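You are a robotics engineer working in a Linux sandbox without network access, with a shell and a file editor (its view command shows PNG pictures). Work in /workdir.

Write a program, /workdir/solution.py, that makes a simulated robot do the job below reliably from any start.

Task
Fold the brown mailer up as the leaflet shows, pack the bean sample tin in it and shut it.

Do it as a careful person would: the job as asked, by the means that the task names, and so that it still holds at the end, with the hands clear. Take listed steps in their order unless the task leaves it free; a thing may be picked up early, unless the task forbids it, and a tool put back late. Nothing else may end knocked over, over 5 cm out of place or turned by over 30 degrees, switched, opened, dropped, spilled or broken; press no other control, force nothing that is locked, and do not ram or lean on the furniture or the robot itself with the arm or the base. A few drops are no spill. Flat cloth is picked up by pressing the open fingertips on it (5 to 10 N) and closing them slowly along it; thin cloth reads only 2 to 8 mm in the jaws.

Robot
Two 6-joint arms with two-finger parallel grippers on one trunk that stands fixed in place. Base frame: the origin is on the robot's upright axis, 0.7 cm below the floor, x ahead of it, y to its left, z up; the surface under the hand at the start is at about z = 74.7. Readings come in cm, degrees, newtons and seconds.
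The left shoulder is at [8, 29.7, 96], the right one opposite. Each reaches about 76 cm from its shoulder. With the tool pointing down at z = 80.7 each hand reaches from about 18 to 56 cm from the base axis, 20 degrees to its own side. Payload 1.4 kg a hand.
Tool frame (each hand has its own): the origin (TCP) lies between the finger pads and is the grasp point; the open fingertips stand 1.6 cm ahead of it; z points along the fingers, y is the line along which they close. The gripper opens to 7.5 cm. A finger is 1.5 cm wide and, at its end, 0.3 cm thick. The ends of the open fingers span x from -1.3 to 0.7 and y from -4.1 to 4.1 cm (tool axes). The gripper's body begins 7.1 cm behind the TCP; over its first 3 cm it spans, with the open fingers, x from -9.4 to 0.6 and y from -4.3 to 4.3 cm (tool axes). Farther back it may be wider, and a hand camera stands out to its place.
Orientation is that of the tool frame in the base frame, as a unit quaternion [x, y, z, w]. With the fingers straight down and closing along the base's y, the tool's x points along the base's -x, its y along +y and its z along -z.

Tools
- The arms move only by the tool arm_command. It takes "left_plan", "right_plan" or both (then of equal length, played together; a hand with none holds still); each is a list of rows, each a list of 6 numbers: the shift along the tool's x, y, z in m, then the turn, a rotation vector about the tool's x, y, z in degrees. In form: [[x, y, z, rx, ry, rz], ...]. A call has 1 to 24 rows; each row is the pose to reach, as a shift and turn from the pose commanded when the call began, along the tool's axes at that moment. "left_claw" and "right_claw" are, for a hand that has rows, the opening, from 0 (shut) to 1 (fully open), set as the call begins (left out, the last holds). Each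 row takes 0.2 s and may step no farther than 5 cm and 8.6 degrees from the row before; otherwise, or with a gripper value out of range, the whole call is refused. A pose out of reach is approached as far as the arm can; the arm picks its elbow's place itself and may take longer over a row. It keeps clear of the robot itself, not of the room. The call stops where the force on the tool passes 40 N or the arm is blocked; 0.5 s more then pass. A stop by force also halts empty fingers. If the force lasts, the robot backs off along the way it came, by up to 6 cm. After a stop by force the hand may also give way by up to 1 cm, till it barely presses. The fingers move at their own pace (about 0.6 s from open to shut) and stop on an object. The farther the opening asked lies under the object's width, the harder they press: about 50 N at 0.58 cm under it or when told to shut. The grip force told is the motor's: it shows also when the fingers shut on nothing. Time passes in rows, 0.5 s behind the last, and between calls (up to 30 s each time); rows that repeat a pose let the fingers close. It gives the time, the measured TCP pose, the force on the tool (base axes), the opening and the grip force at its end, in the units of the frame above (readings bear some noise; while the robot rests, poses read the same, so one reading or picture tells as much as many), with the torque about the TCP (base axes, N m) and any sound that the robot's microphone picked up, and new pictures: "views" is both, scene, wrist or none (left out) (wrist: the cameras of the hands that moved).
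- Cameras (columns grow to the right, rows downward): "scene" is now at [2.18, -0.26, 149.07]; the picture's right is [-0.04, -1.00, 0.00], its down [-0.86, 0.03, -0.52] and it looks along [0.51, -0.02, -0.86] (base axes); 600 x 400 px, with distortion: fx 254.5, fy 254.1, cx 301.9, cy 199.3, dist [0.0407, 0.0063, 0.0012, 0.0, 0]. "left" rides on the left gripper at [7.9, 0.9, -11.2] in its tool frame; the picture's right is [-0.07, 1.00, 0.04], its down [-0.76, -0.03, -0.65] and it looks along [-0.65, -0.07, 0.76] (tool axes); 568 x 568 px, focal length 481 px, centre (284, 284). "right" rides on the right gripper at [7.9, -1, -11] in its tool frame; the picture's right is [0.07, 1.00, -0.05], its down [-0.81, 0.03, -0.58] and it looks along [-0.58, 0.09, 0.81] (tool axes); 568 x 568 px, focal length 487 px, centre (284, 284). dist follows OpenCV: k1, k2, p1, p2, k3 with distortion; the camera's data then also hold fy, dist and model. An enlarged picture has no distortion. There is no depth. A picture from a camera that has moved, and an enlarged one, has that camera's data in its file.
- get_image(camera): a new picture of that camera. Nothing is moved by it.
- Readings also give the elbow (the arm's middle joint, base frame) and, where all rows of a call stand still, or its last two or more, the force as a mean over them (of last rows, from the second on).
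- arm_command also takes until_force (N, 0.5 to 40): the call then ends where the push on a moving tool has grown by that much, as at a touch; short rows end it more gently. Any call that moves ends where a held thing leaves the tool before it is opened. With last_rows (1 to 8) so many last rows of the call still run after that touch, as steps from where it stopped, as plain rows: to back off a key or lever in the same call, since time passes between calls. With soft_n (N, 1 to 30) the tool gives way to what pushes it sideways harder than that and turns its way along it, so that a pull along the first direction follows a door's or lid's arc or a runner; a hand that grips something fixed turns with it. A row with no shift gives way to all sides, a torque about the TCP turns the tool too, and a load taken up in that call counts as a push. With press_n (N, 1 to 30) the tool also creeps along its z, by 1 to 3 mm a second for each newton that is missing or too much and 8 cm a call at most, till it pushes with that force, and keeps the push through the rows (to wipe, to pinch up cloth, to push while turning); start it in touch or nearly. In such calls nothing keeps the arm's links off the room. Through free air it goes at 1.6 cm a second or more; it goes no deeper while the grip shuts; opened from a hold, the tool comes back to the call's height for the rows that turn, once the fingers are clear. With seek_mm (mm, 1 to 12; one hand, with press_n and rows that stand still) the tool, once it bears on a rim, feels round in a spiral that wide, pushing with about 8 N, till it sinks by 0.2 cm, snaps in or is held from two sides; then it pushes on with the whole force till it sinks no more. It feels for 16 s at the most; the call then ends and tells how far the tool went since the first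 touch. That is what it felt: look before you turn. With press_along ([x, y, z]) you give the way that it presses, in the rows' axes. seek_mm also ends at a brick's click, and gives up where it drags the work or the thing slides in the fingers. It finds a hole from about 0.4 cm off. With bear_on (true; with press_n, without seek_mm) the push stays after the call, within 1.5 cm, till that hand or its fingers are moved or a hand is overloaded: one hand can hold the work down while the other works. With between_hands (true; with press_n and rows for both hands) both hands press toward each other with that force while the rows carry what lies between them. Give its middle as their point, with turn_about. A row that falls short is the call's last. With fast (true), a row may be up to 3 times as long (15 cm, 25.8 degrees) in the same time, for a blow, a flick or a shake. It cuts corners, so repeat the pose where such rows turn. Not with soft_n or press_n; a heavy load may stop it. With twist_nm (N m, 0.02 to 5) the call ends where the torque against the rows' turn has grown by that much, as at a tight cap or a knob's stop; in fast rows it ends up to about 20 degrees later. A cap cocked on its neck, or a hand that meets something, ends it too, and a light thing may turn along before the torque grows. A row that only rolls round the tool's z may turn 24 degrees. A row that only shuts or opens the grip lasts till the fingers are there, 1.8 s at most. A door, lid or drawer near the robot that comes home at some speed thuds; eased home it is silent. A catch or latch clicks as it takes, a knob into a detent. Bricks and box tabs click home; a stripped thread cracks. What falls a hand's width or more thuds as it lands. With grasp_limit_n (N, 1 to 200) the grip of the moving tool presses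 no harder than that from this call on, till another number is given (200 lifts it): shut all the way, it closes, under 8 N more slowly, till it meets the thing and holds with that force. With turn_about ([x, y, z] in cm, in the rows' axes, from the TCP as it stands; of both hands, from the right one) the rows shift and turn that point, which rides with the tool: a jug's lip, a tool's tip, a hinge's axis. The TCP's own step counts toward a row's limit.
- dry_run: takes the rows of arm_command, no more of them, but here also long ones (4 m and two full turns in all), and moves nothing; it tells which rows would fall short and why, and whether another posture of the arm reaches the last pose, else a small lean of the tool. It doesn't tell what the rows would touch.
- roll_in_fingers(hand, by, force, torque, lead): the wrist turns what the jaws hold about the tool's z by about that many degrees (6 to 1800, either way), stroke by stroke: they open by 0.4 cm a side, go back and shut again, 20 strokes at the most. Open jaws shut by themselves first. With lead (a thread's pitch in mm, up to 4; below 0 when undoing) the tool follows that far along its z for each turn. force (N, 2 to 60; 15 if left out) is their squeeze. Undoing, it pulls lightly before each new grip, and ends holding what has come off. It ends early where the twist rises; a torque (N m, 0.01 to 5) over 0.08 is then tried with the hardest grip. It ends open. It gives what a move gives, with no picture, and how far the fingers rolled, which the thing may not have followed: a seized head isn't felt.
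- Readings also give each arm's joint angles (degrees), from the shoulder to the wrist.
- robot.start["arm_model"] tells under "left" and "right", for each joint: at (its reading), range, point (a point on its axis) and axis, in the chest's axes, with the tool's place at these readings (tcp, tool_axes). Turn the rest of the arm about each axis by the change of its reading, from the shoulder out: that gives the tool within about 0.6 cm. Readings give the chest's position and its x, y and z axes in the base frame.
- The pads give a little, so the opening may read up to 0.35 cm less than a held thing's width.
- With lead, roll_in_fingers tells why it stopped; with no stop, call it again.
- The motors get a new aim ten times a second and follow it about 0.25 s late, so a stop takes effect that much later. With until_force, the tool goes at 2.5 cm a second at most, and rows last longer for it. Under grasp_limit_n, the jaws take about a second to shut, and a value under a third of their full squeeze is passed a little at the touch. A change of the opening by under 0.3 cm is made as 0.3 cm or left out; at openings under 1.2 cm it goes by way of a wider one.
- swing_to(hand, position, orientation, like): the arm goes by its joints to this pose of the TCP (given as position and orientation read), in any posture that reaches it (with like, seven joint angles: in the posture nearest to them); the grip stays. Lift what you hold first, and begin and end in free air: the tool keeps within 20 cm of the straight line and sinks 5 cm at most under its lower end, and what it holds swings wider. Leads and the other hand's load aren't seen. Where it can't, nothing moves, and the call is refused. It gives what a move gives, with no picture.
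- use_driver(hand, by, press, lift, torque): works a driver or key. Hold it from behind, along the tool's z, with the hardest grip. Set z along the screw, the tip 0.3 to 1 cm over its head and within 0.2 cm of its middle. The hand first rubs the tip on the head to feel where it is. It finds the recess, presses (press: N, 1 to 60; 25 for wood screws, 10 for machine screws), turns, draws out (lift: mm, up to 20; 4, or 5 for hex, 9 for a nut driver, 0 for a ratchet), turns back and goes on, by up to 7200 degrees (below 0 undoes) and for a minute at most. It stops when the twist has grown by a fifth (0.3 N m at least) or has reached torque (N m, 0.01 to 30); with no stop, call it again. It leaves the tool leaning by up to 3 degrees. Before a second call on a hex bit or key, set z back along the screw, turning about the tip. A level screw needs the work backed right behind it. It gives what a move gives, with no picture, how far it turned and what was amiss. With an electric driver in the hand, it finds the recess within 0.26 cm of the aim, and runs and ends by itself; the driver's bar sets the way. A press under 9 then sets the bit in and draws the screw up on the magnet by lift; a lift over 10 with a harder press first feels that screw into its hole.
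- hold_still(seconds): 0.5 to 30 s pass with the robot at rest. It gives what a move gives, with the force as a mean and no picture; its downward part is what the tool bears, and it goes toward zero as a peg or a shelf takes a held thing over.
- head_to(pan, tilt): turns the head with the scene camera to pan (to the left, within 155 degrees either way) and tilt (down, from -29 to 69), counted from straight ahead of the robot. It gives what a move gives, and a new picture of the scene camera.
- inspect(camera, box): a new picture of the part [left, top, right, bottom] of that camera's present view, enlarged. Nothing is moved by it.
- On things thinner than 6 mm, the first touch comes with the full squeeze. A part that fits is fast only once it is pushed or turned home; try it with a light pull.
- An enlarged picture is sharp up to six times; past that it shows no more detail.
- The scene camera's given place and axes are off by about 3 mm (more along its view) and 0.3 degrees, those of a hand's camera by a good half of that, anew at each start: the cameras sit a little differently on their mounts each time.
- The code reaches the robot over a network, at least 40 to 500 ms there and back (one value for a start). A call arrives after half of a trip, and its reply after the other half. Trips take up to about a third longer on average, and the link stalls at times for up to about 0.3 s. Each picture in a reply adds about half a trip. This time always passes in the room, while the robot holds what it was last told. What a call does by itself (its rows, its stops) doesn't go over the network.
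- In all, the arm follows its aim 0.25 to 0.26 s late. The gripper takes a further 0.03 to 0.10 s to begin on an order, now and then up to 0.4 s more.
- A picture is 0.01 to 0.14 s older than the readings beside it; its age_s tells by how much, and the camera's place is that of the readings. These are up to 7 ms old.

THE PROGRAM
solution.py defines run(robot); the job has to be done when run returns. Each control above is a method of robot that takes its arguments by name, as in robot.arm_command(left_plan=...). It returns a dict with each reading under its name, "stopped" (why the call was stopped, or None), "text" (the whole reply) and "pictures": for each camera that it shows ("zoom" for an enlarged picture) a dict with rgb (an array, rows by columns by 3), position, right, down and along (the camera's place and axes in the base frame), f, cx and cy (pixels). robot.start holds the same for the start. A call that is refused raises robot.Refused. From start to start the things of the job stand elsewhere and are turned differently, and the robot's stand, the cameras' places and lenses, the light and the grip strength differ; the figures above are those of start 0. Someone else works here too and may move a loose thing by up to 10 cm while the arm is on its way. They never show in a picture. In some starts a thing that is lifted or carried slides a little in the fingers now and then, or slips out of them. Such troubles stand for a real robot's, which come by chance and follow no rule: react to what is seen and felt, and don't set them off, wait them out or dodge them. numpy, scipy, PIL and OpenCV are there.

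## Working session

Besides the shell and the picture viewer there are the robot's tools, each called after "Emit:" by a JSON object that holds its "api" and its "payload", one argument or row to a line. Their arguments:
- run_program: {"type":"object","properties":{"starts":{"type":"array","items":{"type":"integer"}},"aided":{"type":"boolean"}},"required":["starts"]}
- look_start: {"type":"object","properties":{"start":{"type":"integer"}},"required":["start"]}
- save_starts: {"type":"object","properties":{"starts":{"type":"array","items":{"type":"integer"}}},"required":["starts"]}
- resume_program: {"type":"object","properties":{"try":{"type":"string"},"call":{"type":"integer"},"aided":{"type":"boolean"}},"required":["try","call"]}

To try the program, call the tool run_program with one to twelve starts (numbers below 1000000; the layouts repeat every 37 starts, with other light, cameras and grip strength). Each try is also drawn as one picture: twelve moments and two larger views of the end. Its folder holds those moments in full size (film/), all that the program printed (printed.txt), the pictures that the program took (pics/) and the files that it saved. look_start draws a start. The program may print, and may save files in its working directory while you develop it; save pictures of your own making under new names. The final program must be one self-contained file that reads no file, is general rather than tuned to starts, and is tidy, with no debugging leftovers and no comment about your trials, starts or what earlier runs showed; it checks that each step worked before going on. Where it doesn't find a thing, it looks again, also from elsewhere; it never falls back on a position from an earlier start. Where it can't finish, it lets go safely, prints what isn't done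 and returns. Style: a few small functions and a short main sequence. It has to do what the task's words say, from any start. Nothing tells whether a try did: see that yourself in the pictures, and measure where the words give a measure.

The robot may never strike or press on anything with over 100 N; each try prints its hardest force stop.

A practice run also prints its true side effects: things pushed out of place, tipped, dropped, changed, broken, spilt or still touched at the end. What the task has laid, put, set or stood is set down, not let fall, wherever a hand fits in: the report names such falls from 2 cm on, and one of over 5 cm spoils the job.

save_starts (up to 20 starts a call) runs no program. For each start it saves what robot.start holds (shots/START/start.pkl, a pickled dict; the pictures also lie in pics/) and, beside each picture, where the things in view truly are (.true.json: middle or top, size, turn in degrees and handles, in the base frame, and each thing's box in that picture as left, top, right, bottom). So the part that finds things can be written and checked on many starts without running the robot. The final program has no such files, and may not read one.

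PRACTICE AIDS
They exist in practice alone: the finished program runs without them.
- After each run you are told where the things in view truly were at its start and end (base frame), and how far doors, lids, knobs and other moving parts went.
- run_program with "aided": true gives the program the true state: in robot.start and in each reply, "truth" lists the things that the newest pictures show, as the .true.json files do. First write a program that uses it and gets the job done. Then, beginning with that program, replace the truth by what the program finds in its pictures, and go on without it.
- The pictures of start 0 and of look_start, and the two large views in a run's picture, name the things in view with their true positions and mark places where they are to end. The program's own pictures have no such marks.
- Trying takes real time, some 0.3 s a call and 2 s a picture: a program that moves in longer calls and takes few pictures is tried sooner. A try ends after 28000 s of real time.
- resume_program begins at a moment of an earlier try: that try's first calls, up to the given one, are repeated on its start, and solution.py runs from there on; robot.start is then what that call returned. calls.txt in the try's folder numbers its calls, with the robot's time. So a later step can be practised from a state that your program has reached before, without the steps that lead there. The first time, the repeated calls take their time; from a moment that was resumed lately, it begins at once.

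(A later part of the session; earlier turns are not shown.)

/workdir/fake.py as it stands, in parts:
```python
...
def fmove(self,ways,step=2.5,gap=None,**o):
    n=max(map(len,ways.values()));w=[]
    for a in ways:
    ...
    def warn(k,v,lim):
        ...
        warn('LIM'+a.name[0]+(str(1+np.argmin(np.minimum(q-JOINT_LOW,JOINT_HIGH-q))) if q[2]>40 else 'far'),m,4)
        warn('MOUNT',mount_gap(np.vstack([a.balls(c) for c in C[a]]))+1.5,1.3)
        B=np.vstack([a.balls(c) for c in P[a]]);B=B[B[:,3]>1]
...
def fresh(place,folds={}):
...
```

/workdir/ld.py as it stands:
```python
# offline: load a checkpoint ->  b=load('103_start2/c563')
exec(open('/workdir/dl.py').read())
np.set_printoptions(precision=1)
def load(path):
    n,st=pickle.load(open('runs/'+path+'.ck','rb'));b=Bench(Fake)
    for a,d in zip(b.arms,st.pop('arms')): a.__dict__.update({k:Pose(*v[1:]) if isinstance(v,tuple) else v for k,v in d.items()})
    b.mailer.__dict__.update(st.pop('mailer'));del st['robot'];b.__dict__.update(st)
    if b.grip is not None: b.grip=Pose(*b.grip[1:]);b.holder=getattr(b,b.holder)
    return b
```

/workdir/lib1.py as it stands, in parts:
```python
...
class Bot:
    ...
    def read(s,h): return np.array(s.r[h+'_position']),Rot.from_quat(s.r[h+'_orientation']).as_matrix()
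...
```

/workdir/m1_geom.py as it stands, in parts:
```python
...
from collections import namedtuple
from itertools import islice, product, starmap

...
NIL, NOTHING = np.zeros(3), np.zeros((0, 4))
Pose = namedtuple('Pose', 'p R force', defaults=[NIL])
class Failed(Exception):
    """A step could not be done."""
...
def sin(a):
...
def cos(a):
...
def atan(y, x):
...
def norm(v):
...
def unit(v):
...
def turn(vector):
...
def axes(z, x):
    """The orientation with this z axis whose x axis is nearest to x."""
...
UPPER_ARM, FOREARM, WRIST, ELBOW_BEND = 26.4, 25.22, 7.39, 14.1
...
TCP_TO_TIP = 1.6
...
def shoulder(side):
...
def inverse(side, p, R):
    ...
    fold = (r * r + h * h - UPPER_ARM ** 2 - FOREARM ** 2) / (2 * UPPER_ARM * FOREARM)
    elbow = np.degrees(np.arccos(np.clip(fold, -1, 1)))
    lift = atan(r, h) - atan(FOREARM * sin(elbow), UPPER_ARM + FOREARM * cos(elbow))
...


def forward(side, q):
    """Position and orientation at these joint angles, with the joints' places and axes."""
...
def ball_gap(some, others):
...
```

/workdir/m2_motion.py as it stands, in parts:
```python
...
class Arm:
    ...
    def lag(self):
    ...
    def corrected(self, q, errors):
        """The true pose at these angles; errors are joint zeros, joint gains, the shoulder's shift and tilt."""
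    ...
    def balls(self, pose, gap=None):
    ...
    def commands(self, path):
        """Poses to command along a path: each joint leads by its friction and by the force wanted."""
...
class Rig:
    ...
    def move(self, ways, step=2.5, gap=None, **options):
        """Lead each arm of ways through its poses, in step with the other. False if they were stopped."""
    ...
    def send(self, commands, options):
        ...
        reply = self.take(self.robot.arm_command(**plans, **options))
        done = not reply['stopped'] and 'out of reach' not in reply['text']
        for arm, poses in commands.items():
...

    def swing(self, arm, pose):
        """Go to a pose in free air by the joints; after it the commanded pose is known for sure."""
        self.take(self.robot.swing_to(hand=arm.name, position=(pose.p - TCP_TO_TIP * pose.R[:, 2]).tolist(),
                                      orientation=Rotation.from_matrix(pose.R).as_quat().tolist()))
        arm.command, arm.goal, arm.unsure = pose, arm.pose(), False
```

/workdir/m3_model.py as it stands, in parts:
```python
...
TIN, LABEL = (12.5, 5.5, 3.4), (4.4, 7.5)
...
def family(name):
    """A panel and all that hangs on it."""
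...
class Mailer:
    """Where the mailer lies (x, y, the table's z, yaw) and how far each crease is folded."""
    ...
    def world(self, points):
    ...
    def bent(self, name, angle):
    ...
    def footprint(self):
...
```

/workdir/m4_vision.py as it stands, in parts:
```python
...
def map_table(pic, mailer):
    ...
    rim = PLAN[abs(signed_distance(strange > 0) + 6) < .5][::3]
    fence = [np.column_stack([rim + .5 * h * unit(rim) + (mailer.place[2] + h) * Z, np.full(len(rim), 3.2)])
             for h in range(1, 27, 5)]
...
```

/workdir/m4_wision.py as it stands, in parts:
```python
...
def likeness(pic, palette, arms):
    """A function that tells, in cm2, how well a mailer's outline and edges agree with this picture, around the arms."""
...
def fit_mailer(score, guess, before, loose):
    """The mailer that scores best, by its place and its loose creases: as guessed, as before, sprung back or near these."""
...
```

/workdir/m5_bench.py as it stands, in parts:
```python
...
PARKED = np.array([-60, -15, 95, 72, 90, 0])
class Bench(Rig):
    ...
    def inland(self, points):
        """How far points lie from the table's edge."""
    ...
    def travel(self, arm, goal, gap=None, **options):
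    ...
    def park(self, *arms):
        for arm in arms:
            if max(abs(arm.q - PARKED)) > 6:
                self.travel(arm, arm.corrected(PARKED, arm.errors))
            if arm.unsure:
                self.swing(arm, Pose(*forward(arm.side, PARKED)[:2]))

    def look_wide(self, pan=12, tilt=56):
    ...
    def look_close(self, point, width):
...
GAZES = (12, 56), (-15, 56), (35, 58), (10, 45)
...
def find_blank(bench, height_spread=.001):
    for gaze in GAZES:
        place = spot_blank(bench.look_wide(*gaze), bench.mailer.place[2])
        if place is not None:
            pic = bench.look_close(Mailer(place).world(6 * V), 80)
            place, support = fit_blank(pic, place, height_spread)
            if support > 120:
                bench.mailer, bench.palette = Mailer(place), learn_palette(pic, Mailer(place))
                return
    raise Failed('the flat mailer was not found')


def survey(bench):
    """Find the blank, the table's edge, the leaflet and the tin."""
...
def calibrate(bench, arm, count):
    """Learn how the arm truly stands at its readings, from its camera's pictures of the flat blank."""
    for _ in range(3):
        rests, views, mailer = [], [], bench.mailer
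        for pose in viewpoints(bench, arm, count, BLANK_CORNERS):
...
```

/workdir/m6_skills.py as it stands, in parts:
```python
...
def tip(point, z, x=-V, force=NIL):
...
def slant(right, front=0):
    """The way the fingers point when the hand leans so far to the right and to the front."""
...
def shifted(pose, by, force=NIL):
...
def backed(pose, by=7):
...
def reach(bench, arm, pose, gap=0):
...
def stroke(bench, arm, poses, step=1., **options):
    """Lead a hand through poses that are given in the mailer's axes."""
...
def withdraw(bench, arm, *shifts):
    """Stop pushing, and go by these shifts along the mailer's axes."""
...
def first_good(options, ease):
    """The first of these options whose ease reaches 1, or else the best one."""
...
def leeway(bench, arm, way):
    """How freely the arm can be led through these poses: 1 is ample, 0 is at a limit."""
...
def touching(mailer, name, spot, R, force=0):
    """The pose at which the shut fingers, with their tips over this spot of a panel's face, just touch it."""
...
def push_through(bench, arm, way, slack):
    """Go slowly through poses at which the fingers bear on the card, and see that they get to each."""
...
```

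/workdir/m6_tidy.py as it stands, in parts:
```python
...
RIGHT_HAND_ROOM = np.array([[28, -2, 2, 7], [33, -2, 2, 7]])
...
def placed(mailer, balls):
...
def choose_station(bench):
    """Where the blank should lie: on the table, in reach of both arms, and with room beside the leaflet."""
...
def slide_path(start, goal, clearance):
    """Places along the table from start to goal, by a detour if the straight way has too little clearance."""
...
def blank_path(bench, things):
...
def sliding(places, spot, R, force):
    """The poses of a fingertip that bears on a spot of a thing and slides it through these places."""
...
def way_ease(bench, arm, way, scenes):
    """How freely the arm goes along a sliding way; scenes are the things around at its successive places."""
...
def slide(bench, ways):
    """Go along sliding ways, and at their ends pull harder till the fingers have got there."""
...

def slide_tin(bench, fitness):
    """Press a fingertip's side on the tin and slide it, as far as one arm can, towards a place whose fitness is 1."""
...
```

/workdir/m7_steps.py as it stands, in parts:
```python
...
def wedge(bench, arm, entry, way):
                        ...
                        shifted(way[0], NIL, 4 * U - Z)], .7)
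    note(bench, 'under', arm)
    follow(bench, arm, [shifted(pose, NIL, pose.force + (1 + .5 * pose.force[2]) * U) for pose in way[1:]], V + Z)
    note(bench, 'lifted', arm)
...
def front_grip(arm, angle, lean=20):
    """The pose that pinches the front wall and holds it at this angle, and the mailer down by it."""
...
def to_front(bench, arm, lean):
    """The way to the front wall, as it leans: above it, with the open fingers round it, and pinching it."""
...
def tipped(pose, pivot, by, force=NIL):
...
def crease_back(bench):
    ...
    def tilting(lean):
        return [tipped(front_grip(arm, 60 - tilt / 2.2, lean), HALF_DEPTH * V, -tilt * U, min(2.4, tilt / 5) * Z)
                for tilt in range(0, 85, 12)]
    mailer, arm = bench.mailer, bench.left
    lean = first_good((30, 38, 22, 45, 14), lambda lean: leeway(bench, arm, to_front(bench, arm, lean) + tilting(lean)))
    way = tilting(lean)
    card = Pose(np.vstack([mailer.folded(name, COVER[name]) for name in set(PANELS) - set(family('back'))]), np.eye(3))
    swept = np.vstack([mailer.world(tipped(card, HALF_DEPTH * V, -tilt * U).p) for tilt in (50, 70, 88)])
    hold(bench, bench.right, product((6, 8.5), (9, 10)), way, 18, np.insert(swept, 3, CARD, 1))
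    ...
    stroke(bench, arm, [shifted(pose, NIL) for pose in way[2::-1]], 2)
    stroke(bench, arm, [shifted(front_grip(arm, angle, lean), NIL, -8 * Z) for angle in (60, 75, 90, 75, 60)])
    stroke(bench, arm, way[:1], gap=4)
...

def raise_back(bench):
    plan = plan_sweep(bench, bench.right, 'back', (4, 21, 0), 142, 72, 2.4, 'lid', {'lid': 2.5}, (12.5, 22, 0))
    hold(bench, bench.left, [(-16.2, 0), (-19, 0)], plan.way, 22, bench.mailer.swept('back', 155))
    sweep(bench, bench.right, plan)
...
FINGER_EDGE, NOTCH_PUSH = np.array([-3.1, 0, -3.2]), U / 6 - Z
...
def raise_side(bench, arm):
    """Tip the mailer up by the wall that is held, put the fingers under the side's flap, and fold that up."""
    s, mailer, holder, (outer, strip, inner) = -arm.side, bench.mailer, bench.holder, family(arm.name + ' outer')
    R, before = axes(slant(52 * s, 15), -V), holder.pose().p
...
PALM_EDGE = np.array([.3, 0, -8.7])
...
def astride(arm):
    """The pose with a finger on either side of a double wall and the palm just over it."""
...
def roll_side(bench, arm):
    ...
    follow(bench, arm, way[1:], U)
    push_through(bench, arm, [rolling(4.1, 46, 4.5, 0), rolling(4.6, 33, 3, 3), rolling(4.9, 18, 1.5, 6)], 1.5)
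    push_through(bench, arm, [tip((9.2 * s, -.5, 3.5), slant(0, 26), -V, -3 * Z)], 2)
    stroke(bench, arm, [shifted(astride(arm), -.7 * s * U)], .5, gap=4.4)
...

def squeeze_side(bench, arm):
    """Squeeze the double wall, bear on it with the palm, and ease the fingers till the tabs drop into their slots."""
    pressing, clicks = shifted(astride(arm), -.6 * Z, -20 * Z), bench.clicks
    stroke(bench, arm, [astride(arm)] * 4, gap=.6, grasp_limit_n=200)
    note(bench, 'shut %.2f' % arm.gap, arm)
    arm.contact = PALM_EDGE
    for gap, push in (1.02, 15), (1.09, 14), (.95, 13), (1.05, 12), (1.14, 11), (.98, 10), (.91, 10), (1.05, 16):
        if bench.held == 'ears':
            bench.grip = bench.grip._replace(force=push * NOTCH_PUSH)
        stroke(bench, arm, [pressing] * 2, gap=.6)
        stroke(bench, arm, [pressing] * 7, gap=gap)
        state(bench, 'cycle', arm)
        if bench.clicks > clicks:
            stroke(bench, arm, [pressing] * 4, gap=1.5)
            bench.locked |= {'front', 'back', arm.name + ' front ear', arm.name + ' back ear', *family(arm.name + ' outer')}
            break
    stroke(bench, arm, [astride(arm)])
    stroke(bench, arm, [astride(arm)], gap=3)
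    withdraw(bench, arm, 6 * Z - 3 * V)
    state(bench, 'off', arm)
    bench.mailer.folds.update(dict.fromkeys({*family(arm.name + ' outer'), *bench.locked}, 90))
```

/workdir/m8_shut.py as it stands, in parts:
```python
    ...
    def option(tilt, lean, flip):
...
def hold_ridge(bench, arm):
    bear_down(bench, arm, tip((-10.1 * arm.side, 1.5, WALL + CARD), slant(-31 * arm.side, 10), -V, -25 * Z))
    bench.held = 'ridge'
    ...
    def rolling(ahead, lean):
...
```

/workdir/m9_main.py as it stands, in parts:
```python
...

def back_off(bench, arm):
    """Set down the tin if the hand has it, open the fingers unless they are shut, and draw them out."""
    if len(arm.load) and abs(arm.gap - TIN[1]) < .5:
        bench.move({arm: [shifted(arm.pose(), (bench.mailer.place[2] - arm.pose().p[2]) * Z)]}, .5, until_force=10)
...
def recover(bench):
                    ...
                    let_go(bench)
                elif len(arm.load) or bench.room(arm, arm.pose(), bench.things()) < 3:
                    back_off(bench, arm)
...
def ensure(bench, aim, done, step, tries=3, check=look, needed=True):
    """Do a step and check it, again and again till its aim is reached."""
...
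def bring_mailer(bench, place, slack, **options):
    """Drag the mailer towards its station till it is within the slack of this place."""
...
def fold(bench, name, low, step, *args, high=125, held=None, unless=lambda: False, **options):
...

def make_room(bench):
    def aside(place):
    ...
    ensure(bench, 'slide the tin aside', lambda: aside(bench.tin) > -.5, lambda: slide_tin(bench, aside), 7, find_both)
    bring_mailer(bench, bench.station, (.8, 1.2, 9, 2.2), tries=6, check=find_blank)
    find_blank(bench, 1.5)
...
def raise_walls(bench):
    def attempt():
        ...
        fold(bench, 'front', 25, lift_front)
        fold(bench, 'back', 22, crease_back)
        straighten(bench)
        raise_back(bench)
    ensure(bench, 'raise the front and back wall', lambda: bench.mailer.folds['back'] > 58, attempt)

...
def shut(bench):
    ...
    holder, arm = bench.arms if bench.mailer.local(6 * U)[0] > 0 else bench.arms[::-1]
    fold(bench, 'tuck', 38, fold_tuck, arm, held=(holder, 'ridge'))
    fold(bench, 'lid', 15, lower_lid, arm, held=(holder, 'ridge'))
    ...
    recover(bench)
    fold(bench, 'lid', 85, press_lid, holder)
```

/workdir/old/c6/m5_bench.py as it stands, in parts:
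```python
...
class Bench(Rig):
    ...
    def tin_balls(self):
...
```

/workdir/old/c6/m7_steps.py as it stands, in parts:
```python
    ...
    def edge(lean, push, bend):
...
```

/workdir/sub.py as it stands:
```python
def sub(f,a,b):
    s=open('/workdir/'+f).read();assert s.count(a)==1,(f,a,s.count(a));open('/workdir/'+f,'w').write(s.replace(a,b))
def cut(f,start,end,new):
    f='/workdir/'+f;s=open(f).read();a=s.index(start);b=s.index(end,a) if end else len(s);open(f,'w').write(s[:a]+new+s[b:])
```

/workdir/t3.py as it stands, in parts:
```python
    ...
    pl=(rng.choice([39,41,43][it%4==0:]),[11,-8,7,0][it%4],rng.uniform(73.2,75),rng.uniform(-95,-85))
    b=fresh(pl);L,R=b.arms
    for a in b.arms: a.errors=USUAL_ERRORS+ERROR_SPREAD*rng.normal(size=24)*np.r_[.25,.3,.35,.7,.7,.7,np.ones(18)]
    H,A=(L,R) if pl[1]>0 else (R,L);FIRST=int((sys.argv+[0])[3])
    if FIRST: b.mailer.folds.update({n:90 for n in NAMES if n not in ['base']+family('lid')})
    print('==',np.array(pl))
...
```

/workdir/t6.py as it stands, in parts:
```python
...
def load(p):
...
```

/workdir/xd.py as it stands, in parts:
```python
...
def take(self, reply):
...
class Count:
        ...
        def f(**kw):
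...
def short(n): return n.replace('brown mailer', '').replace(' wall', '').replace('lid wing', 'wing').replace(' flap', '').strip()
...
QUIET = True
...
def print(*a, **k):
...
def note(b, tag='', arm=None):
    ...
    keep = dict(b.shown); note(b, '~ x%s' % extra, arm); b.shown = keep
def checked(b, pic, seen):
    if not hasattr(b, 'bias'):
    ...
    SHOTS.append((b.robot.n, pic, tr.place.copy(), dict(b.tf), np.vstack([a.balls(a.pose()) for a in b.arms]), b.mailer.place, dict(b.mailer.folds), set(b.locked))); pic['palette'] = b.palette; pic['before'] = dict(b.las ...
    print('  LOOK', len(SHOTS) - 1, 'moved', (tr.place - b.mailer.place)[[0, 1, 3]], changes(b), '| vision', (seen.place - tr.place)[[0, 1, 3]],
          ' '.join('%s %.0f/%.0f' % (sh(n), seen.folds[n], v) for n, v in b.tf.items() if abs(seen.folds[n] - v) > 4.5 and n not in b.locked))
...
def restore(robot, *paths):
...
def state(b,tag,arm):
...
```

```bash
cd /workdir && for s in 2 5 6 7 9 11 14 15 16 19; do sed -n '/## .* fold the back/,/LOOK/p' runs/103_start$s/full.txt | grep -m1 'LOOK' | sed 's/  */ /g' | cut -c1-120; done; sed -n '/## 253/,/## 280/p' runs/097_start8/full.txt | tail -6 | cut -c1-150; ls runs/103_start6/film
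```

```text
 LOOK 2 moved [-0. 0. -0.7] front=39 back=30 | vision [ 0. -0. 0.2] 
 LOOK 2 moved [0.1 0.1 0.5] front=37 back=32 | vision [-0.1 0.2 -0.3] 
 LOOK 2 moved [ 0.9 0.3 -0.6] front=42 back=30 | vision [-0.9 -0.3 0.6] front 67/42 back 0/30 Louter 10/0
 LOOK 2 moved [0.1 0. 0.1] front=38 back=33 | vision [-0.1 0. -0.1] 
 LOOK 2 moved [-0. 0. -0.2] front=41 back=33 | vision [ 0. -0. -0.3] 
 LOOK 2 moved [-0.2 0. 0.4] front=37 back=32 | vision [-0.1 0.1 -0.1] 
 LOOK 2 moved [ 0.7 -0.1 -1.3] front=32 back=31 | vision [-0. 0. 0.3] 
 LOOK 2 moved [-0. 0.2 0.1] front=37 back=32 | vision [ 0. 0. -0.1] 
 LOOK 2 moved [-0.3 0.1 0. ] front=41 back=32 | vision [-0.1 -0. -0. ] 
 LOOK 2 moved [-0.2 0.2 -0.4] front=38 back=32 | vision [ 0. -0. 0.4] 
   266 ~ x[ 0.1  0.  -0.2] l tip [-5.8  0.2 14.6] err [-0.1  0.   0.1] m40 MOVED [ 3.4  0.1  5.8 -0.3] tilt 60 front=33 back=60 
   267 ~ x[ 0.2  0.  -0.3] l tip [-5.8  3.  15.7] err [-0.1  0.   0.1] m23 MOVED [ 4.7  0.1  6.4 -0.4] tilt 72 front=27 back=72 
   268 ~ x[ 0.2 -0.3 -0.5] l tip [-5.7  6.4 16.3] err [-0.1  0.4  0.2] m2 MOVED [ 6.1  0.2  6.6 -0.5] tilt 84 front=21 back=84 
   268 top l tip [-5.7  6.4 16.3] err [-0.1  0.4  0.2] m2 MOVED [ 6.1  0.2  6.6 -0.5] tilt 84 front=21 back=84 
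  LOOK 2 moved [  1.3  12.9 -26.3] front=38 back=32 LfrontE=5  | vision [ 5.3 -0.4 -1.7] front 64/38 back 14/32 lid 67/-0 RbackE 34/1 RfrontE 6/0 Rwin
## 280 fold the back 675s
00_0s.png
01_53s.png
02_101s.png
03_169s.png
04_245s.png
05_352s.png
06_481s.png
07_658s.png
08_815s.png
09_1023s.png
10_1202s.png
11_1368s.png
```

```bash
cd /workdir && cat > e.py <<'EOF'
from sub import *
sub('m1_geom.py',"np.clip(fold, -1, 1)","np.clip(fold, -1, cos(14))")
sub('m1_geom.py',"from itertools","from contextlib import suppress\nfrom itertools")
cut('m2_motion.py',"        done = not reply['stopped']","\n    def swing","""        short = re.search(r'(\\w+) hand out of reach.*?row (\\d+)', reply['text'])
        for arm, poses in commands.items():
            arm.command = poses[int(short[2]) - 1 if short else -1]
        if not (reply['stopped'] or short):
            return True
        for arm in self.arms:
            arm.command, arm.unsure = arm.read if reply['stopped'] or short[1] == arm.name else arm.command, True
        return False
""")
sub('m2_motion.py','''    def swing(self, arm, pose):
        """Go to a pose in free air by the joints; after it the commanded pose is known for sure."""
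        self.take(self.robot.swing_to(hand=arm.name, position=(pose.p - TCP_TO_TIP * pose.R[:, 2]).tolist(),
                                      orientation=Rotation.from_matrix(pose.R).as_quat().tolist()))''','''    def swing(self, arm, q):
        """Go to these joint angles through free air; after that the commanded pose is known for sure."""
        pose = Pose(*forward(arm.side, q)[:2])
        self.take(self.robot.swing_to(hand=arm.name, position=(pose.p - TCP_TO_TIP * pose.R[:, 2]).tolist(),
                                      orientation=Rotation.from_matrix(pose.R).as_quat().tolist(),
                                      like=np.insert(q, 2, 0).tolist()))''')
sub('m5_bench.py',"""            if max(abs(arm.q - PARKED)) > 6:
                self.travel(arm, arm.corrected(PARKED, arm.errors))
            if arm.unsure:
                self.swing(arm, Pose(*forward(arm.side, PARKED)[:2]))""","""            overstretched = self.reply[arm.name + '_joint angles'][3] < ELBOW_BEND
            if max(abs(arm.q - PARKED)) > 6 and not overstretched:
                self.travel(arm, arm.corrected(PARKED, arm.errors))
            if arm.unsure or overstretched or max(abs(arm.lag())) > 4:
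                print('  SWING', arm.name, arm.lag())
                self.swing(arm, PARKED)""")
sub('m4_vision.py',"np.full(len(rim), 3.2)","np.full(len(rim), min(5, 3 + h / 5))")
# crease_back
sub('m7_steps.py',"leeway(bench, arm, to_front(bench, arm, lean) + tilting(lean)))","\n                      leeway(bench, arm, to_front(bench, arm, lean) + tilting(lean) + leaving(lean)))")
sub('m7_steps.py',"lambda lean: \n","lambda lean:\n")
sub('m7_steps.py',"""                for tilt in range(0, 85, 12)]
""","""                for tilt in range(0, 85, 12)]

    def leaving(lean):
        clear = shifted(front_grip(arm, 60, lean), -1.5 * V - .6 * Z)
        return [clear, backed(clear, 6.5), shifted(backed(clear, 6.5), 4 * Z)]
""")
cut('m7_steps.py',"    stroke(bench, arm, [shifted(front_grip(arm, angle, lean), NIL, -8 * Z)","\n\ndef raise_back","""    stroke(bench, arm, [shifted(front_grip(arm, angle, lean), NIL, -8 * Z) for angle in (60, 75, 90, 90, 75, 60)])
    stroke(bench, arm, way[:1], gap=5)
    stroke(bench, arm, leaving(lean), 1.5)
    note(bench, 'left', arm)
    mailer.folds['front'] = 40


def lay_base(bench):
    \"\"\"Press the base down, in case the mailer has rocked over on to its lid.\"\"\"
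    low = tip((3, 0, 1), slant(15, 10))
    reach(bench, bench.right, shifted(low, 13 * Z))
    stroke(bench, bench.right, [low, shifted(low, 8 * Z)])
    bench.mailer.folds.update(front=40, back=33)
""")
sub('m9_main.py',"        fold(bench, 'back', 22, crease_back)\n","""        fold(bench, 'back', 22, crease_back, tries=1, needed=False)
        fold(bench, 'back', 22, lay_base, tries=1)
""")
sub('m9_main.py',"folds['back'] > 58, attempt)","folds['back'] > 58, attempt, 4)")
# raise_side
cut('m7_steps.py',"    s, mailer, holder, (outer, strip, inner) = -arm.side, bench.mailer, bench.holder","    note(bench, 'under', arm)\n    for bench.grip","""    def lifting(lean, front):
        way = [touching(mailer.bent(outer, wall).bent(inner, mailer.folds[inner] + 14), inner, (21 * s, -2, 0),
                        axes(slant(lean * s, front), -V), 1.7)[0] for wall in np.linspace(12, 90, 8)]
        return [shifted(way[0], 5.3 * s * U), *way]
    s, mailer, holder, (outer, _, inner) = -arm.side, bench.mailer, bench.holder, family(arm.name + ' outer')
    level, before = front_grip(holder, 90) if bench.held == 'front' else bench.grip, holder.pose().p
    outside, *way = first_good(starmap(lifting, ((52, 15), (50, 24), (45, 30), (38, 32))),
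                               lambda way: leeway(bench, arm, way[:2]))
    print('  lifting', outside.R[:, 2], leeway(bench, arm, [outside]))
    reach(bench, arm, shifted(outside, Z))
    bench.grip = shifted(tipped(level, level.p, -8 * s * V), 2.5 * Z, Z)
    stroke(bench, arm, [outside, shifted(way[0], NIL)], .7)
""")
sub('m7_steps.py',"""rolling(4.6, 33, 3, 3), rolling(4.9, 18, 1.5, 6)], 1.5)
    push_through(bench, arm, [tip((9.2 * s, -.5, 3.5), slant(0, 26), -V, -3 * Z)], 2)""","""rolling(4.6, 33, 3, 3)], 1.8)
    push_through(bench, arm, [rolling(4.9, 18, 1.5, 6), tip((9.2 * s, -.5, 3.5), slant(0, 26), -V, -3 * Z)], 2.7)""")
cut('m7_steps.py',"def squeeze_side",None,'''def squeeze_side(bench, arm):
    """Squeeze the double wall, bear on it with the palm, and ease the fingers till the tabs drop into their slots."""
    pressing, clicks, walls = shifted(astride(arm), -.6 * Z, -20 * Z), bench.clicks, family(arm.name + ' outer')
    stroke(bench, arm, [astride(arm)] * 4, gap=.6, grasp_limit_n=200)
    note(bench, 'shut %.2f' % arm.gap, arm)
    bench.mailer.folds.update(dict.fromkeys(walls, 90))
    arm.contact = PALM_EDGE
    for gap, push in (1.02, 15), (1.09, 14), (.95, 13), (1.05, 12), (1.14, 11), (.98, 10), (.91, 10), (1.05, 16):
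        if bench.held == 'ears':
            bench.grip = bench.grip._replace(force=push * NOTCH_PUSH)
        try:
            stroke(bench, arm, [pressing] * 2, gap=.6)
            stroke(bench, arm, [pressing] * 7, gap=gap)
        except Failed:
            pressing = pressing._replace(force=.75 * pressing.force)
        state(bench, 'cycle', arm)
        if bench.clicks > clicks:
            bench.locked |= {'front', 'back', arm.name + ' front ear', arm.name + ' back ear', *walls}
            bench.mailer.folds.update(dict.fromkeys(bench.locked, 90))
            with suppress(Failed):
                stroke(bench, arm, [pressing] * 4, gap=1.5)
            break
    stroke(bench, arm, [astride(arm)])
    stroke(bench, arm, [astride(arm)], gap=3)
    withdraw(bench, arm, 6 * Z - 3 * V)
    state(bench, 'off', arm)
''')
sub('m9_main.py',"elif len(arm.load) or bench.room","elif len(arm.load) or .1 < arm.gap < 1.2 or bench.room")
sub('m8_shut.py',"(-10.1 * arm.side, 1.5,","(-10.35 * arm.side, 1.5,")
sub('m9_main.py',"fold(bench, 'tuck', 38,","fold(bench, 'tuck', 25,")
sub('m9_main.py',"""    fold(bench, 'lid', 85, press_lid, holder)""","""    bench.mailer.folds['lid'] = 80
    fold(bench, 'lid', 86, press_lid, holder)""")
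cut('m9_main.py',"    for _ in range(3):\n        guess, pic","\n\ndef back_off","""    for gaze in GAZES:
        guess, pic = bench.mailer, bench.look_close(bench.mailer.world(7 * V), 62)
        score = likeness(pic, bench.palette, arms)
        found = checked(bench, pic, fit_mailer(score, guess, bench.last_folds, loose), score)
        if score(found) < 150:
            bench.look_wide(*gaze)
            continue
        bench.mailer, bench.last_folds = found, dict(found.folds)
        if norm(found.place[:2] - guess.place[:2]) < 2.5:
            return
    raise Failed('the mailer was not found')
""")
sub('xd.py',"def checked(b, pic, seen):","def checked(b, pic, seen, score):")
sub('xd.py',"'| vision', (","'| vision %.0f' % score(seen), (")
cut('m6_tidy.py',"def slide_tin",None,'''def pulling(places, out, lean):
    """Ways on which a fingertip's side bears on the tin and draws it through these places."""
    R = axes(sin(lean) * out - cos(lean) * Z, -out)
    return [sliding(places, TIN[2] * Z, R @ turn(roll * Z), 6) for roll in (80, -80, 60, -60)]


def shoving(places, out, lean):
    """The way on which the fingers' straight edges shove the tin from the first of these places to the last."""
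    ahead = unit(places[-1, :3] - places[0, :3])
    rear = abs(ahead @ turn(places[0, 3] * Z)) @ TIN / 2
    start, end = places[[0, -1], :3] - np.outer([rear + 2, TIN[1] / 2], ahead) + 1.9 * Z + lean / 50 * out
    R = axes(sin(lean) * out - cos(lean) * Z, ahead)
    return [Pose(p, R) for p in (start + 5 * Z, start, *np.linspace(start, end, 5), end, end - ahead, end - ahead + 5 * Z)]


def slide_tin(bench, fitness):
    """Pull or shove the tin, as far as one arm can, towards a place whose fitness is 1."""
    def clearance(place):
        return min(ball_gap(tin_balls(place), card), bench.inland(place[:3]) - 5)

    def ways():
        for count, lean, arm in product((11, 8, 6, 4), (15, 30, 45, 58), bench.arms[::-1]):
            out, shift = unit((places[count // 3, :3] - shoulder(arm.side)) * (U + V)), (places[count - 1] - places[0])[:3]
            if unit(shift) @ out < -.45:
                yield from ((arm, way, 0) for way in pulling(places[:count], out, lean))
            elif norm(shift) < 16 or count == 4:
                for share in 1, .5, 0:
                    aslant = unit(out - share * (out @ unit(shift)) * unit(shift))
                    yield arm, shoving(places[:count], aslant, lean), min(5, 2.1 / sin(lean))
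    card = np.vstack([bench.mailer.footprint(), bench.fence])
    goals = [np.array([x, y, *bench.tin[2:]]) for x, y in product(range(30, 76, 2), range(-44, 6, 2))]
    goals = [goal for goal in goals if clearance(goal) > 1 and norm(goal - bench.tin) > 3]
    goals.sort(key=lambda goal: abs(norm(goal[:2] - shoulder(-1)[:2]) - 42) + norm(goal - bench.tin) / 3)
    places = slide_path(bench.tin, first_good(goals, fitness), clearance)
    scenes = [np.vstack([bench.fence, bench.mailer.balls()])] * len(places)
    arm, way, gap = first_good(ways(), lambda option: way_ease(bench, *option[:2], scenes))
    print('  slide', arm.name, round(gap, 1), bench.tin, way[1].p, way[-2].p, places[-1, :2], way[0].R[2], round(way_ease(bench, arm, way, scenes), 1), round(min(map(clearance, places)), 1))
    if gap:
        bench.travel(arm, way[0], gap)
        bench.move({arm: way[1:]}, 1.)
    else:
        slide(bench, {arm: way})
    bench.tin[:2] = way[-1].p[:2]
    bench.park(arm)
''')
sub('fake.py',"        warn('MOUNT'","        warn('FENCE',ball_gap(np.vstack([a.balls(c) for c in P[a]]),self.fence),1)\n        warn('MOUNT'")
sub('t3.py',"    b=fresh(pl);L,R=b.arms\n","""    b=fresh(pl);L,R=b.arms
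    if os.environ.get('CK'):
        st=pickle.load(open(sorted(glob.glob('runs/103_start%s/c*.ck'%os.environ['CK'].split()[it]))[0],'rb'))[1];pl=st['station']+[1.5,1,0,0];b.mailer.place=pl;b.edge=st['edge'];b.fence=st['fence'].copy();b.fence[:,3]=np.minimum(5,3+(b.fence[:,2]-pl[2])/5)
""")
EOF
python e.py && cat t6.py && CK="1 2 16" V=raise_side timeout 500 python t3.py 1 3
```

```text
exec(open('/workdir/fake.py').read())
src=open('xd.py').read()
exec(src[src.index('class Count'):src.index('def short')]);exec(src[src.index('def restore'):src.index('def run(')])
def load(p):
    class F: start=pickle.load(open('runs/'+p+'.ck','rb'))[1]['reply'];Refused=Exception
    return restore(F,p)
for r in sys.argv[1:]:
    f=min(glob.glob('runs/%s/c*.ck'%r),key=lambda f:int(f.split('/c')[-1][:-3]))
    b=load(f[5:-3]);there=Mailer(b.station);t=time.time()
    keep_out = np.vstack([*(Mailer(place).footprint()[::2] for place in blank_path(b, b.fence)[2:]),there.footprint() + [0, 0, 0, 1.5], placed(there, RIGHT_HAND_ROOM)])
    for k in range(5):
        if ball_gap(tin_balls(b.tin), keep_out) > -.5: break
        slide_tin(b,lambda p:ball_gap(tin_balls(p),keep_out))
    b.mailer=there;b.mailer.folds.update({n:90 for n in NAMES if n not in ['base']+family('lid')});b.mailer.folds['lid']=-9
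    for k in range(4):
        if tin_grip(b,b.tin)[0]>.7: break
        print('pack',end='');pack_tin(b)
    print('  grip %.1f'%tin_grip(b,b.tin)[0],'%.0fs'%(time.time()-t),WARN);WARN.clear()
== [ 43.5  10.   73.3 -90. ]
crease_back  LIMrfar 2.8@90 LIMl4 -0.0@89
raise_side r  lifting [-.8 .3 -.6] 4.207454345186329 
fold_ear l ARMS 0.7@133
raise_side l  lifting [ .8 .3 -.6] 4.071565247825365 
== [ 42.5  11.   74.5 -90. ]
crease_back  LIMrfar 3.5@90 LIMl4 0.0@89
raise_side r  lifting [-.8 .3 -.6] 4.186356627610514 
raise_side l  lifting [ .5 .5 -.7] 2.3148046634596846 
== [ 42.5   9.   73.9 -90. ]
crease_back  LIMrfar 3.8@90 LIMl4 -0.0@87 LIMl3 3.9@97
raise_side r  lifting [-.8 .3 -.6] 4.046675720452122 
raise_side l  lifting [ .6 .5 -.6] 1.5837308954475382 
roll l FENCE 0.6@229
```

```bash
cd /workdir && cat > e.py <<'EOF'
from sub import *
sub('m7_steps.py',"""        way = [touching(mailer.bent(outer, wall).bent(inner, mailer.folds[inner] + 14), inner, (21 * s, -2, 0),
                        axes(slant(lean * s, front), -V), 1.7)[0] for wall in np.linspace(12, 90, 8)]
        return [shifted(way[0], 5.3 * s * U), *way]""","""        way = [touching(mailer.bent(outer, wall).bent(inner, mailer.folds[inner] + 14), inner, (spot * s, -2, 0),
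                        axes(slant(lean * s, front), -V), 1.7)[0] for wall in np.linspace(12, 90, 8)]
        return [shifted(way[0], (26.8 * s - way[0].p[0]) * U), *way]""")
sub('m7_steps.py',"def lifting(lean, front):","def lifting(lean, front, spot):")
sub('m7_steps.py',"((52, 15), (50, 24), (45, 30), (38, 32))","((52, 15, 21), (50, 24, 21.2), (45, 30, 21.6), (38, 32, 22))")
EOF
python e.py; cat > q.py <<'EOF'
exec(open('/workdir/ld.py').read())
m=Mailer([0,0,0,0]);s=-1;outer,strip,inner=family('left outer')
for lean,front,spot in ((52, 15, 21), (50, 24, 21.2), (45, 30, 21.6), (38, 32, 22)):
    print([touching(m.bent(outer,w).bent(inner,14),inner,(spot*s,-2,0),axes(slant(lean*s,front),-V),1.7)[0].p for w in (12,50,90)])
EOF
python q.py; python t6.py 103_start{1,2,10,16,19,11,14,9} 098_start12 | sed 's/  */ /g' | grep -v '^from'; cat x8.py
```

```text
[array([-21.4,  -2. ,   1.2]), array([-17.2,  -2. ,   8.1]), array([-10.3,  -2. ,  10.3])]
[array([-21.6,  -2. ,   1.2]), array([-17.3,  -2. ,   8.3]), array([-10.3,  -2. ,  10.5])]
[array([-22.1,  -2. ,   1.2]), array([-17.6,  -2. ,   8.6]), array([-10.3,  -2. ,  10.9])]
[array([-22.5,  -2. ,   1.2]), array([-17.9,  -2. ,   8.9]), array([-10.2,  -2. ,  11.3])]
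 slide right 0 [ 70.1 0.9 73.3 115.6] [70.1 0.9 76.7] [ 63. -10.9 76.7] [ 60. -16.] [-0.4 0.7 -0.5] 0.9 1.4
 slide right 0 [ 63. -10.9 73.3 115.6] [ 63. -10.9 76.7] [ 60. -16. 76.7] [ 60. -16.] [-0.1 0.5 -0.9] 2.9 1.4
 grip 1.0 1s {}
 slide left 4.2 [63.4 21.9 74.5 78.2] [62.9 30.6 76.4] [64.9 14.8 76.4] [ 68. -14.] [ 0.1 -0.5 -0.9] 1.0 0.1
 slide left 4.2 [64.9 14.8 74.5 78.2] [64.5 23.4 76.4] [66. 9.7 76.4] [ 68. -14.] [ 0.2 -0.5 -0.9] 0.9 1.8
 slide right 0 [66. 9.7 74.5 78.2] [66. 9.7 77.9] [66.6 2.6 77.9] [ 68. -14.] [-0.4 -0.7 -0.5] 0.9 1.8
 slide left 3.0 [66.6 2.6 74.5 78.2] [66.7 11.2 76.4] [67.6 1.2 76.4] [ 68. -14.] [ 0.1 -0.7 -0.7] 0.6 1.8
 slide left 3.0 [67.6 1.2 74.5 78.2] [68.2 9.7 76.4] [68.5 0.2 76.4] [ 68. -14.] [ 0.1 -0.7 -0.7] 0.9 1.8
pack slide right 0 [68.5 0.2 74.5 78.2] [68.5 0.2 77.9] [65.3 -2.3 77.9] [58. -8.] [-0.1 0.7 -0.7] 1.1 1.7
pack slide right 0 [65.3 -2.3 74.5 78.2] [65.3 -2.3 77.9] [61.7 -5.1 77.9] [58. -8.] [-0.1 0.5 -0.9] 0.2 1.7
 grip 1.6 3s {('', 'LIMrfar'): (1.4, 35), ('', 'r:right wing'): (-0.3, 35)}
 slide right 0 [ 70.5 3.7 73.7 148. ] [70.5 3.7 77.1] [ 64. -18. 77.1] [ 64. -18.] [-0.4 0.7 -0.5] 0.9 -0.1
 grip 2.1 0s {}
 slide left 4.2 [66.8 13.6 73.9 26.2] [68.1 21.2 75.8] [66.3 3.5 75.8] [ 64. -14.] [-0. -0.5 -0.9] 1.1 1.0
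 slide right 0 [66.3 3.5 73.9 26.2] [66.3 3.5 77.3] [ 64. -14. 77.3] [ 64. -14.] [-0.1 0.7 -0.7] 1.3 1.0
 grip 1.3 0s {}
 slide left 4.2 [64.9 18.2 74.3 38.9] [66.1 26.4 76.2] [64.9 9.9 76.2] [ 62. -22.] [-0. -0.5 -0.9] 0.2 0.1
 slide left 4.2 [64.9 9.9 74.3 38.9] [66.3 18.1 76.2] [65. 4. 76.2] [ 62. -22.] [ 0. -0.5 -0.9] 1.2 2.0
 slide right 0 [65. 4. 74.3 38.9] [65. 4. 77.7] [ 62. -22. 77.7] [ 62. -22.] [-0.1 0.7 -0.7] 1.3 2.0
 grip 2.6 1s {('', 'FENCE'): (-0.1, 0)}
 slide right 0 [ 62.6 8.2 74.7 148.9] [62.6 8.2 78.1] [ 58. -22. 78.1] [ 58. -22.] [-0.1 0.7 -0.7] 1.3 1.1
 grip 1.2 0s {}
 slide right 4.2 [ 59.3 -2.2 74.6 128.7] [56.3 6. 76.5] [ 64.4 -12.4 76.5] [ 68. -22.] [ 0. -0.5 -0.9] 1.6 -0.1
 slide right 4.2 [ 64.4 -12.4 74.6 128.7] [61.9 -3.9 76.5] [ 67.3 -18.3 76.5] [ 68. -22.] [-0. -0.5 -0.9] 1.9 1.9
 slide right 3.0 [ 67.3 -18.3 74.6 128.7] [66.4 -9.5 76.5] [ 68.1 -18.1 76.5] [ 68. -22.] [-0. -0.7 -0.7] 1.1 1.9
 slide right 3.0 [ 68.1 -18.1 74.6 128.7] [69.4 -9.7 76.5] [ 69. -18.3 76.5] [ 68. -22.] [ 0. -0.7 -0.7] 1.0 1.9
 slide right 2.5 [ 69. -18.3 74.6 128.7] [ 72.3 -10.5 76.5] [ 70.9 -15.6 76.5] [ 68. -22.] [-0.2 -0.8 -0.5] 0.8 1.9
pack slide right 0 [ 70.9 -15.6 74.6 128.7] [ 70.9 -15.6 78. ] [ 64.7 -17.3 78. ] [ 62. -18.] [-0.1 0.7 -0.7] 1.1 2.1
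 grip 1.5 2s {}
 slide right 0 [65.7 3.3 73.5 35.5] [65.7 3.3 76.9] [ 56. -22. 76.9] [ 56. -22.] [-0.1 0.7 -0.7] 1.3 2.2
 grip 2.2 0s {}
pack slide right 0 [ 72.2 -33.6 73.4 7.9] [ 72.2 -33.6 76.8] [ 48. -22. 76.8] [ 48. -22.] [-0.1 0.7 -0.7] 1.2 1.2
 grip 2.1 0s {}
def main(robot):
    bench=b=restore(robot,'076_start13/c420');L,R=b.arms
    reach(b,R,tip((3,0,6.5),slant(44),U),7.5)
    p=b.robot.get_image(camera='right')['pictures']['right'];c=project(true_picture(R,p),b.mailer.world(np.array([-10,0,5.])))
    b.robot.inspect(camera='right',box=[int(c[0]-130),int(c[1]-110),int(c[0]+130),int(c[1]+110)])
    b.park(R)
    reach(b,R,tip((8,-14,14),-U+.1*Z,-Z-.3*V),3)
    b.look_close(R.pose().p-5*R.pose().R[:,2]+4*Z,100)
```

```bash
cd /workdir && cat > e.py <<'EOF'
from sub import *
sub('m6_tidy.py',"""            if unit(shift) @ out < -.45:""","""            if norm(shift) < 3:
                break
            if unit(shift) @ out < -.45:""")
cut('m9_main.py',"def make_room","    bring_mailer(bench, bench.station","""def clear_station(bench):
    \"\"\"Get the tin out of the way of the blank and of the hands.\"\"\"
    def aside(place):
        return ball_gap(tin_balls(place), keep_out)
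    there = Mailer(bench.station)
    keep_out = np.vstack([*(Mailer(place).footprint()[::2] for place in blank_path(bench, bench.fence)[2:]),
                          there.footprint() + [0, 0, 0, 1.5], placed(there, RIGHT_HAND_ROOM)])
    print('station', bench.station, 'blank', bench.mailer.place, 'tin', bench.tin, 'edge %.0f %.0f' % (atan(*bench.edge[0][1::-1, 0]), bench.edge[1][0]))
    ensure(bench, 'slide the tin aside', lambda: aside(bench.tin) > -.5, lambda: slide_tin(bench, aside), 9, find_both)


def make_room(bench):
    survey(bench)
    for arm in bench.arms:
        calibrate(bench, arm, 5)
    bench.station = choose_station(bench)
    clear_station(bench)
""")
EOF
python e.py; cat > x8.py <<'EOF'
def main(robot):
    global QUIET;QUIET=False
    b=restore(robot,'103_start1/c50','103_start2/c52','103_start10/c52','103_start16/c50','103_start19/c54',*[f[14:-3] for f in __import__('glob').glob('/workdir/runs/103_start14/c??.ck')]);L,R=b.arms
    clear_station(b);print(b.tin)
EOF
./mk x8.py; ls runs/103_start14/c??.ck
```

```text
runs/103_start14/c54.ck
runs/103_start14/c73.ck
runs/103_start14/c94.ck
```

Emit:
{"api": "resume_program", "payload": {
  "try": "103_start2",
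  "call": 52
}}

```text
start 2: the program ran to its end; ended at 200 s after 34 calls; force stops 0; side effects: none; picture: runs/104_start2/film.png
truly, at the start (base frame, cm): brown mailer middle [27.5, 22.9, 74.2], turned -75.0 degrees; bean sample tin middle [63.4, 22.1, 75.8], turned 79.0 degrees; brown mailer inside top [27.9, 23.0, 74.4], turned -75.0 degrees; brown mailer right inner wall middle [33.0, 2.7, 74.2], turned to 0.0 degrees (shut 90.0, open 0.0); brown mailer right wall top middle [32.1, 6.0, 74.2], turned to 0.0 degrees (shut 90.0, open 0.0); brown mailer right front ear middle [21.7, 7.4, 74.2], turned to -0.0 degrees (shut 90.0, open 0.0); brown mailer right outer wall middle [31.2, 9.4, 74.2], turned to 0.0 degrees (shut 90.0, open 0.0); brown mailer left outer wall middle [23.9, 36.4, 74.2], turned to 0.0 degrees (shut 90.0, open 0.0); brown mailer left back ear middle [33.3, 38.5, 74.2], turned to 0.0 degrees (shut 90.0, open 0.0); brown mailer left wall top middle [22.9, 39.8, 74.2], turned to 0.0 degrees (shut 90.0, open 0.0); brown mailer left inner wall middle [22.0, 43.1, 74.2], turned to 0.0 degrees (shut 90.0, open 0.0); brown mailer right back ear middle [40.4, 12.4, 74.2], turned to 0.0 degrees (shut 90.0, open 0.0); brown mailer front wall middle [18.1, 20.3, 74.2], turned to 0.0 degrees (shut 90.0, open 0.0); brown mailer left lid wing middle [43.3, 39.7, 74.2], turned to 0.0 degrees (shut 90.0, open 0.0); brown mailer back wall middle [37.0, 25.5, 74.2], turned to -0.0 degrees (shut 90.0, open 0.0); brown mailer lid middle [46.3, 28.0, 74.2], turned to -0.0 degrees (shut 90.0, open 0.0)
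truly, at the end (base frame, cm): brown mailer middle [27.5, 22.9, 74.2], turned -75.0 degrees; bean sample tin middle [64.4, -11.9, 75.8], turned 25.0 degrees; brown mailer inside top [27.9, 23.0, 74.4], turned -75.0 degrees; brown mailer left inner wall middle [22.0, 43.1, 74.2], turned to 0.0 degrees (shut 90.0, open 0.0); brown mailer left wall top middle [22.9, 39.8, 74.2], turned to 0.0 degrees (shut 90.0, open 0.0); brown mailer left outer wall middle [23.9, 36.4, 74.2], turned to 0.0 degrees (shut 90.0, open 0.0); leaflet middle [43.8, 64.9, 87.4], turned -28.0 degrees; brown mailer left back ear middle [33.3, 38.5, 74.2], turned to 0.0 degrees (shut 90.0, open 0.0); brown mailer left lid wing middle [43.3, 39.7, 74.2], turned to 0.0 degrees (shut 90.0, open 0.0)
truly, parts that move: brown mailer right inner wall turns from 90 (shut) to 0 (open) degrees: 0 at the start, 0 to 0 on the way, 0 at the end; brown mailer right wall top turns from 90 (shut) to 0 (open) degrees: 0 at the start, 0 to 0 on the way, 0 at the end; brown mailer right front ear turns from 90 (shut) to 0 (open) degrees: -0 at the start, -0 to -0 on the way, -0 at the end; brown mailer right outer wall turns from 90 (shut) to 0 (open) degrees: 0 at the start, 0 to 0 on the way, 0 at the end; brown mailer left outer wall turns from 90 (shut) to 0 (open) degrees: 0 at the start, 0 to 0 on the way, 0 at the end; brown mailer left back ear turns from 90 (shut) to 0 (open) degrees: 0 at the start, 0 to 0 on the way, 0 at the end; brown mailer left wall top turns from 90 (shut) to 0 (open) degrees: 0 at the start, 0 to 0 on the way, 0 at the end; brown mailer left inner wall turns from 90 (shut) to 0 (open) degrees: 0 at the start, 0 to 0 on the way, 0 at the end
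from 103_start2/c52 0.17766114533139404
station [ 41.   10.   74.5 -90. ] blank [ 27.6  22.8  74.5 -75. ] tin [63.4 21.9 74.5 78.2] edge 58 17
## 52 slide the tin aside 62s
  slide left 4.2 [63.4 21.9 74.5 78.2] [62.9 30.6 76.4] [64.9 14.8 76.4] [ 68. -14.] [ 0.1 -0.5 -0.9] 1.0 0.1
## 62 slide the tin aside 80s
  slide left 3.0 [63.3  9.1 74.5 48.2] [62.2 16.3 76.4] [64.6  6.7 76.4] [ 68. -10.] [ 0.3 -0.6 -0.7] 0.2 5.2
## 73 slide the tin aside 96s
  slide right 0 [67.1  3.2 74.5 24.3] [67.1  3.2 77.9] [ 64.  -12.   77.9] [ 64. -12.] [-0.1  0.7 -0.7] 1.1 1.4
[ 64.2 -11.9  74.5  24.3]
END 115s
```

Emit:
{"api": "resume_program", "payload": {
  "try": "103_start10",
  "call": 52
}}

```text
start 10: the program ran to its end; ended at 232 s after 52 calls; force stops 0; side effects: none; picture: runs/105_start10/film.png
truly, at the start (base frame, cm): brown mailer middle [43.0, 7.8, 73.7], turned -48.0 degrees; bean sample tin middle [70.7, 3.5, 75.3], turned 148.0 degrees; brown mailer inside top [43.3, 8.1, 73.9], turned -48.0 degrees; brown mailer left wall top middle [31.2, 20.8, 73.7], turned to 0.0 degrees (shut 90.0, open 0.0); brown mailer left inner wall middle [28.9, 23.3, 73.7], turned to 0.0 degrees (shut 90.0, open 0.0); brown mailer left outer wall middle [33.6, 18.2, 73.7], turned to 0.0 degrees (shut 90.0, open 0.0); brown mailer left back ear middle [41.1, 24.3, 73.7], turned to 0.0 degrees (shut 90.0, open 0.0); brown mailer left front ear middle [26.8, 11.3, 73.7], turned to -0.0 degrees (shut 90.0, open 0.0); brown mailer front wall middle [35.8, 1.3, 73.7], turned to 0.0 degrees (shut 90.0, open 0.0); brown mailer left lid wing middle [49.4, 30.0, 73.7], turned to 0.0 degrees (shut 90.0, open 0.0); brown mailer right front ear middle [44.9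, -8.6, 73.7], turned to -0.0 degrees (shut 90.0, open 0.0); brown mailer back wall middle [50.3, 14.4, 73.7], turned to -0.0 degrees (shut 90.0, open 0.0); brown mailer lid middle [57.4, 20.9, 73.7], turned to -0.0 degrees (shut 90.0, open 0.0); brown mailer right outer wall middle [52.4, -2.5, 73.7], turned to 0.0 degrees (shut 90.0, open 0.0); brown mailer right wall top middle [54.7, -5.1, 73.7], turned to 0.0 degrees (shut 90.0, open 0.0); brown mailer right inner wall middle [57.1, -7.6, 73.7], turned to 0.0 degrees (shut 90.0, open 0.0)
truly, at the end (base frame, cm): brown mailer middle [43.0, 7.8, 73.7], turned -48.0 degrees; bean sample tin middle [64.4, -18.2, 75.3], turned 156.0 degrees; brown mailer inside top [43.3, 8.1, 73.9], turned -48.0 degrees; brown mailer left inner wall middle [28.9, 23.3, 73.7], turned to 0.0 degrees (shut 90.0, open 0.0)
truly, parts that move: brown mailer left wall top turns from 90 (shut) to 0 (open) degrees: 0 at the start, 0 to 0 on the way, 0 at the end; brown mailer left inner wall turns from 90 (shut) to 0 (open) degrees: 0 at the start, 0 to 0 on the way, 0 at the end; brown mailer left outer wall turns from 90 (shut) to 0 (open) degrees: 0 at the start, 0 to 0 on the way, 0 at the end; brown mailer left back ear turns from 90 (shut) to 0 (open) degrees: 0 at the start, 0 to 0 on the way, 0 at the end; brown mailer left front ear turns from 90 (shut) to 0 (open) degrees: -0 at the start, -0 to -0 on the way, -0 at the end; brown mailer front wall turns from 90 (shut) to 0 (open) degrees: 0 at the start, 0 to 0 on the way, 0 at the end; brown mailer left lid wing turns from 90 (shut) to 0 (open) degrees: 0 at the start, 0 to 0 on the way, 0 at the end; brown mailer right front ear turns from 90 (shut) to 0 (open) degrees: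 -0 at the start, -0 to -0 on the way, -0 at the end
from 103_start10/c52 0.15414213562373122
station [ 42.    8.   73.7 -90. ] blank [ 42.9   8.1  73.7 -47.8] tin [ 70.5   3.7  73.7 148. ] edge 48 21
## 52 slide the tin aside 62s
  slide right 0 [ 70.5   3.7  73.7 148. ] [70.5  3.7 77.1] [ 64.  -18.   77.1] [ 64. -18.] [-0.4  0.7 -0.5] 0.9 -0.1
## 71 slide the tin aside 87s
  slide right 0 [ 71.2  -0.3  73.7 148.2] [71.2 -0.3 77.1] [ 64.  -18.   77.1] [ 64. -18.] [-0.1  0.8 -0.5] 1.6 1.2
## 89 slide the tin aside 110s
  slide right 0 [ 71.7  -7.5  73.7 153.9] [71.7 -7.5 77.1] [ 64.  -18.   77.1] [ 64. -18.] [-0.1  0.7 -0.7] 1.4 1.7
[ 64.3 -17.9  73.7 155.8]
END 130s
```

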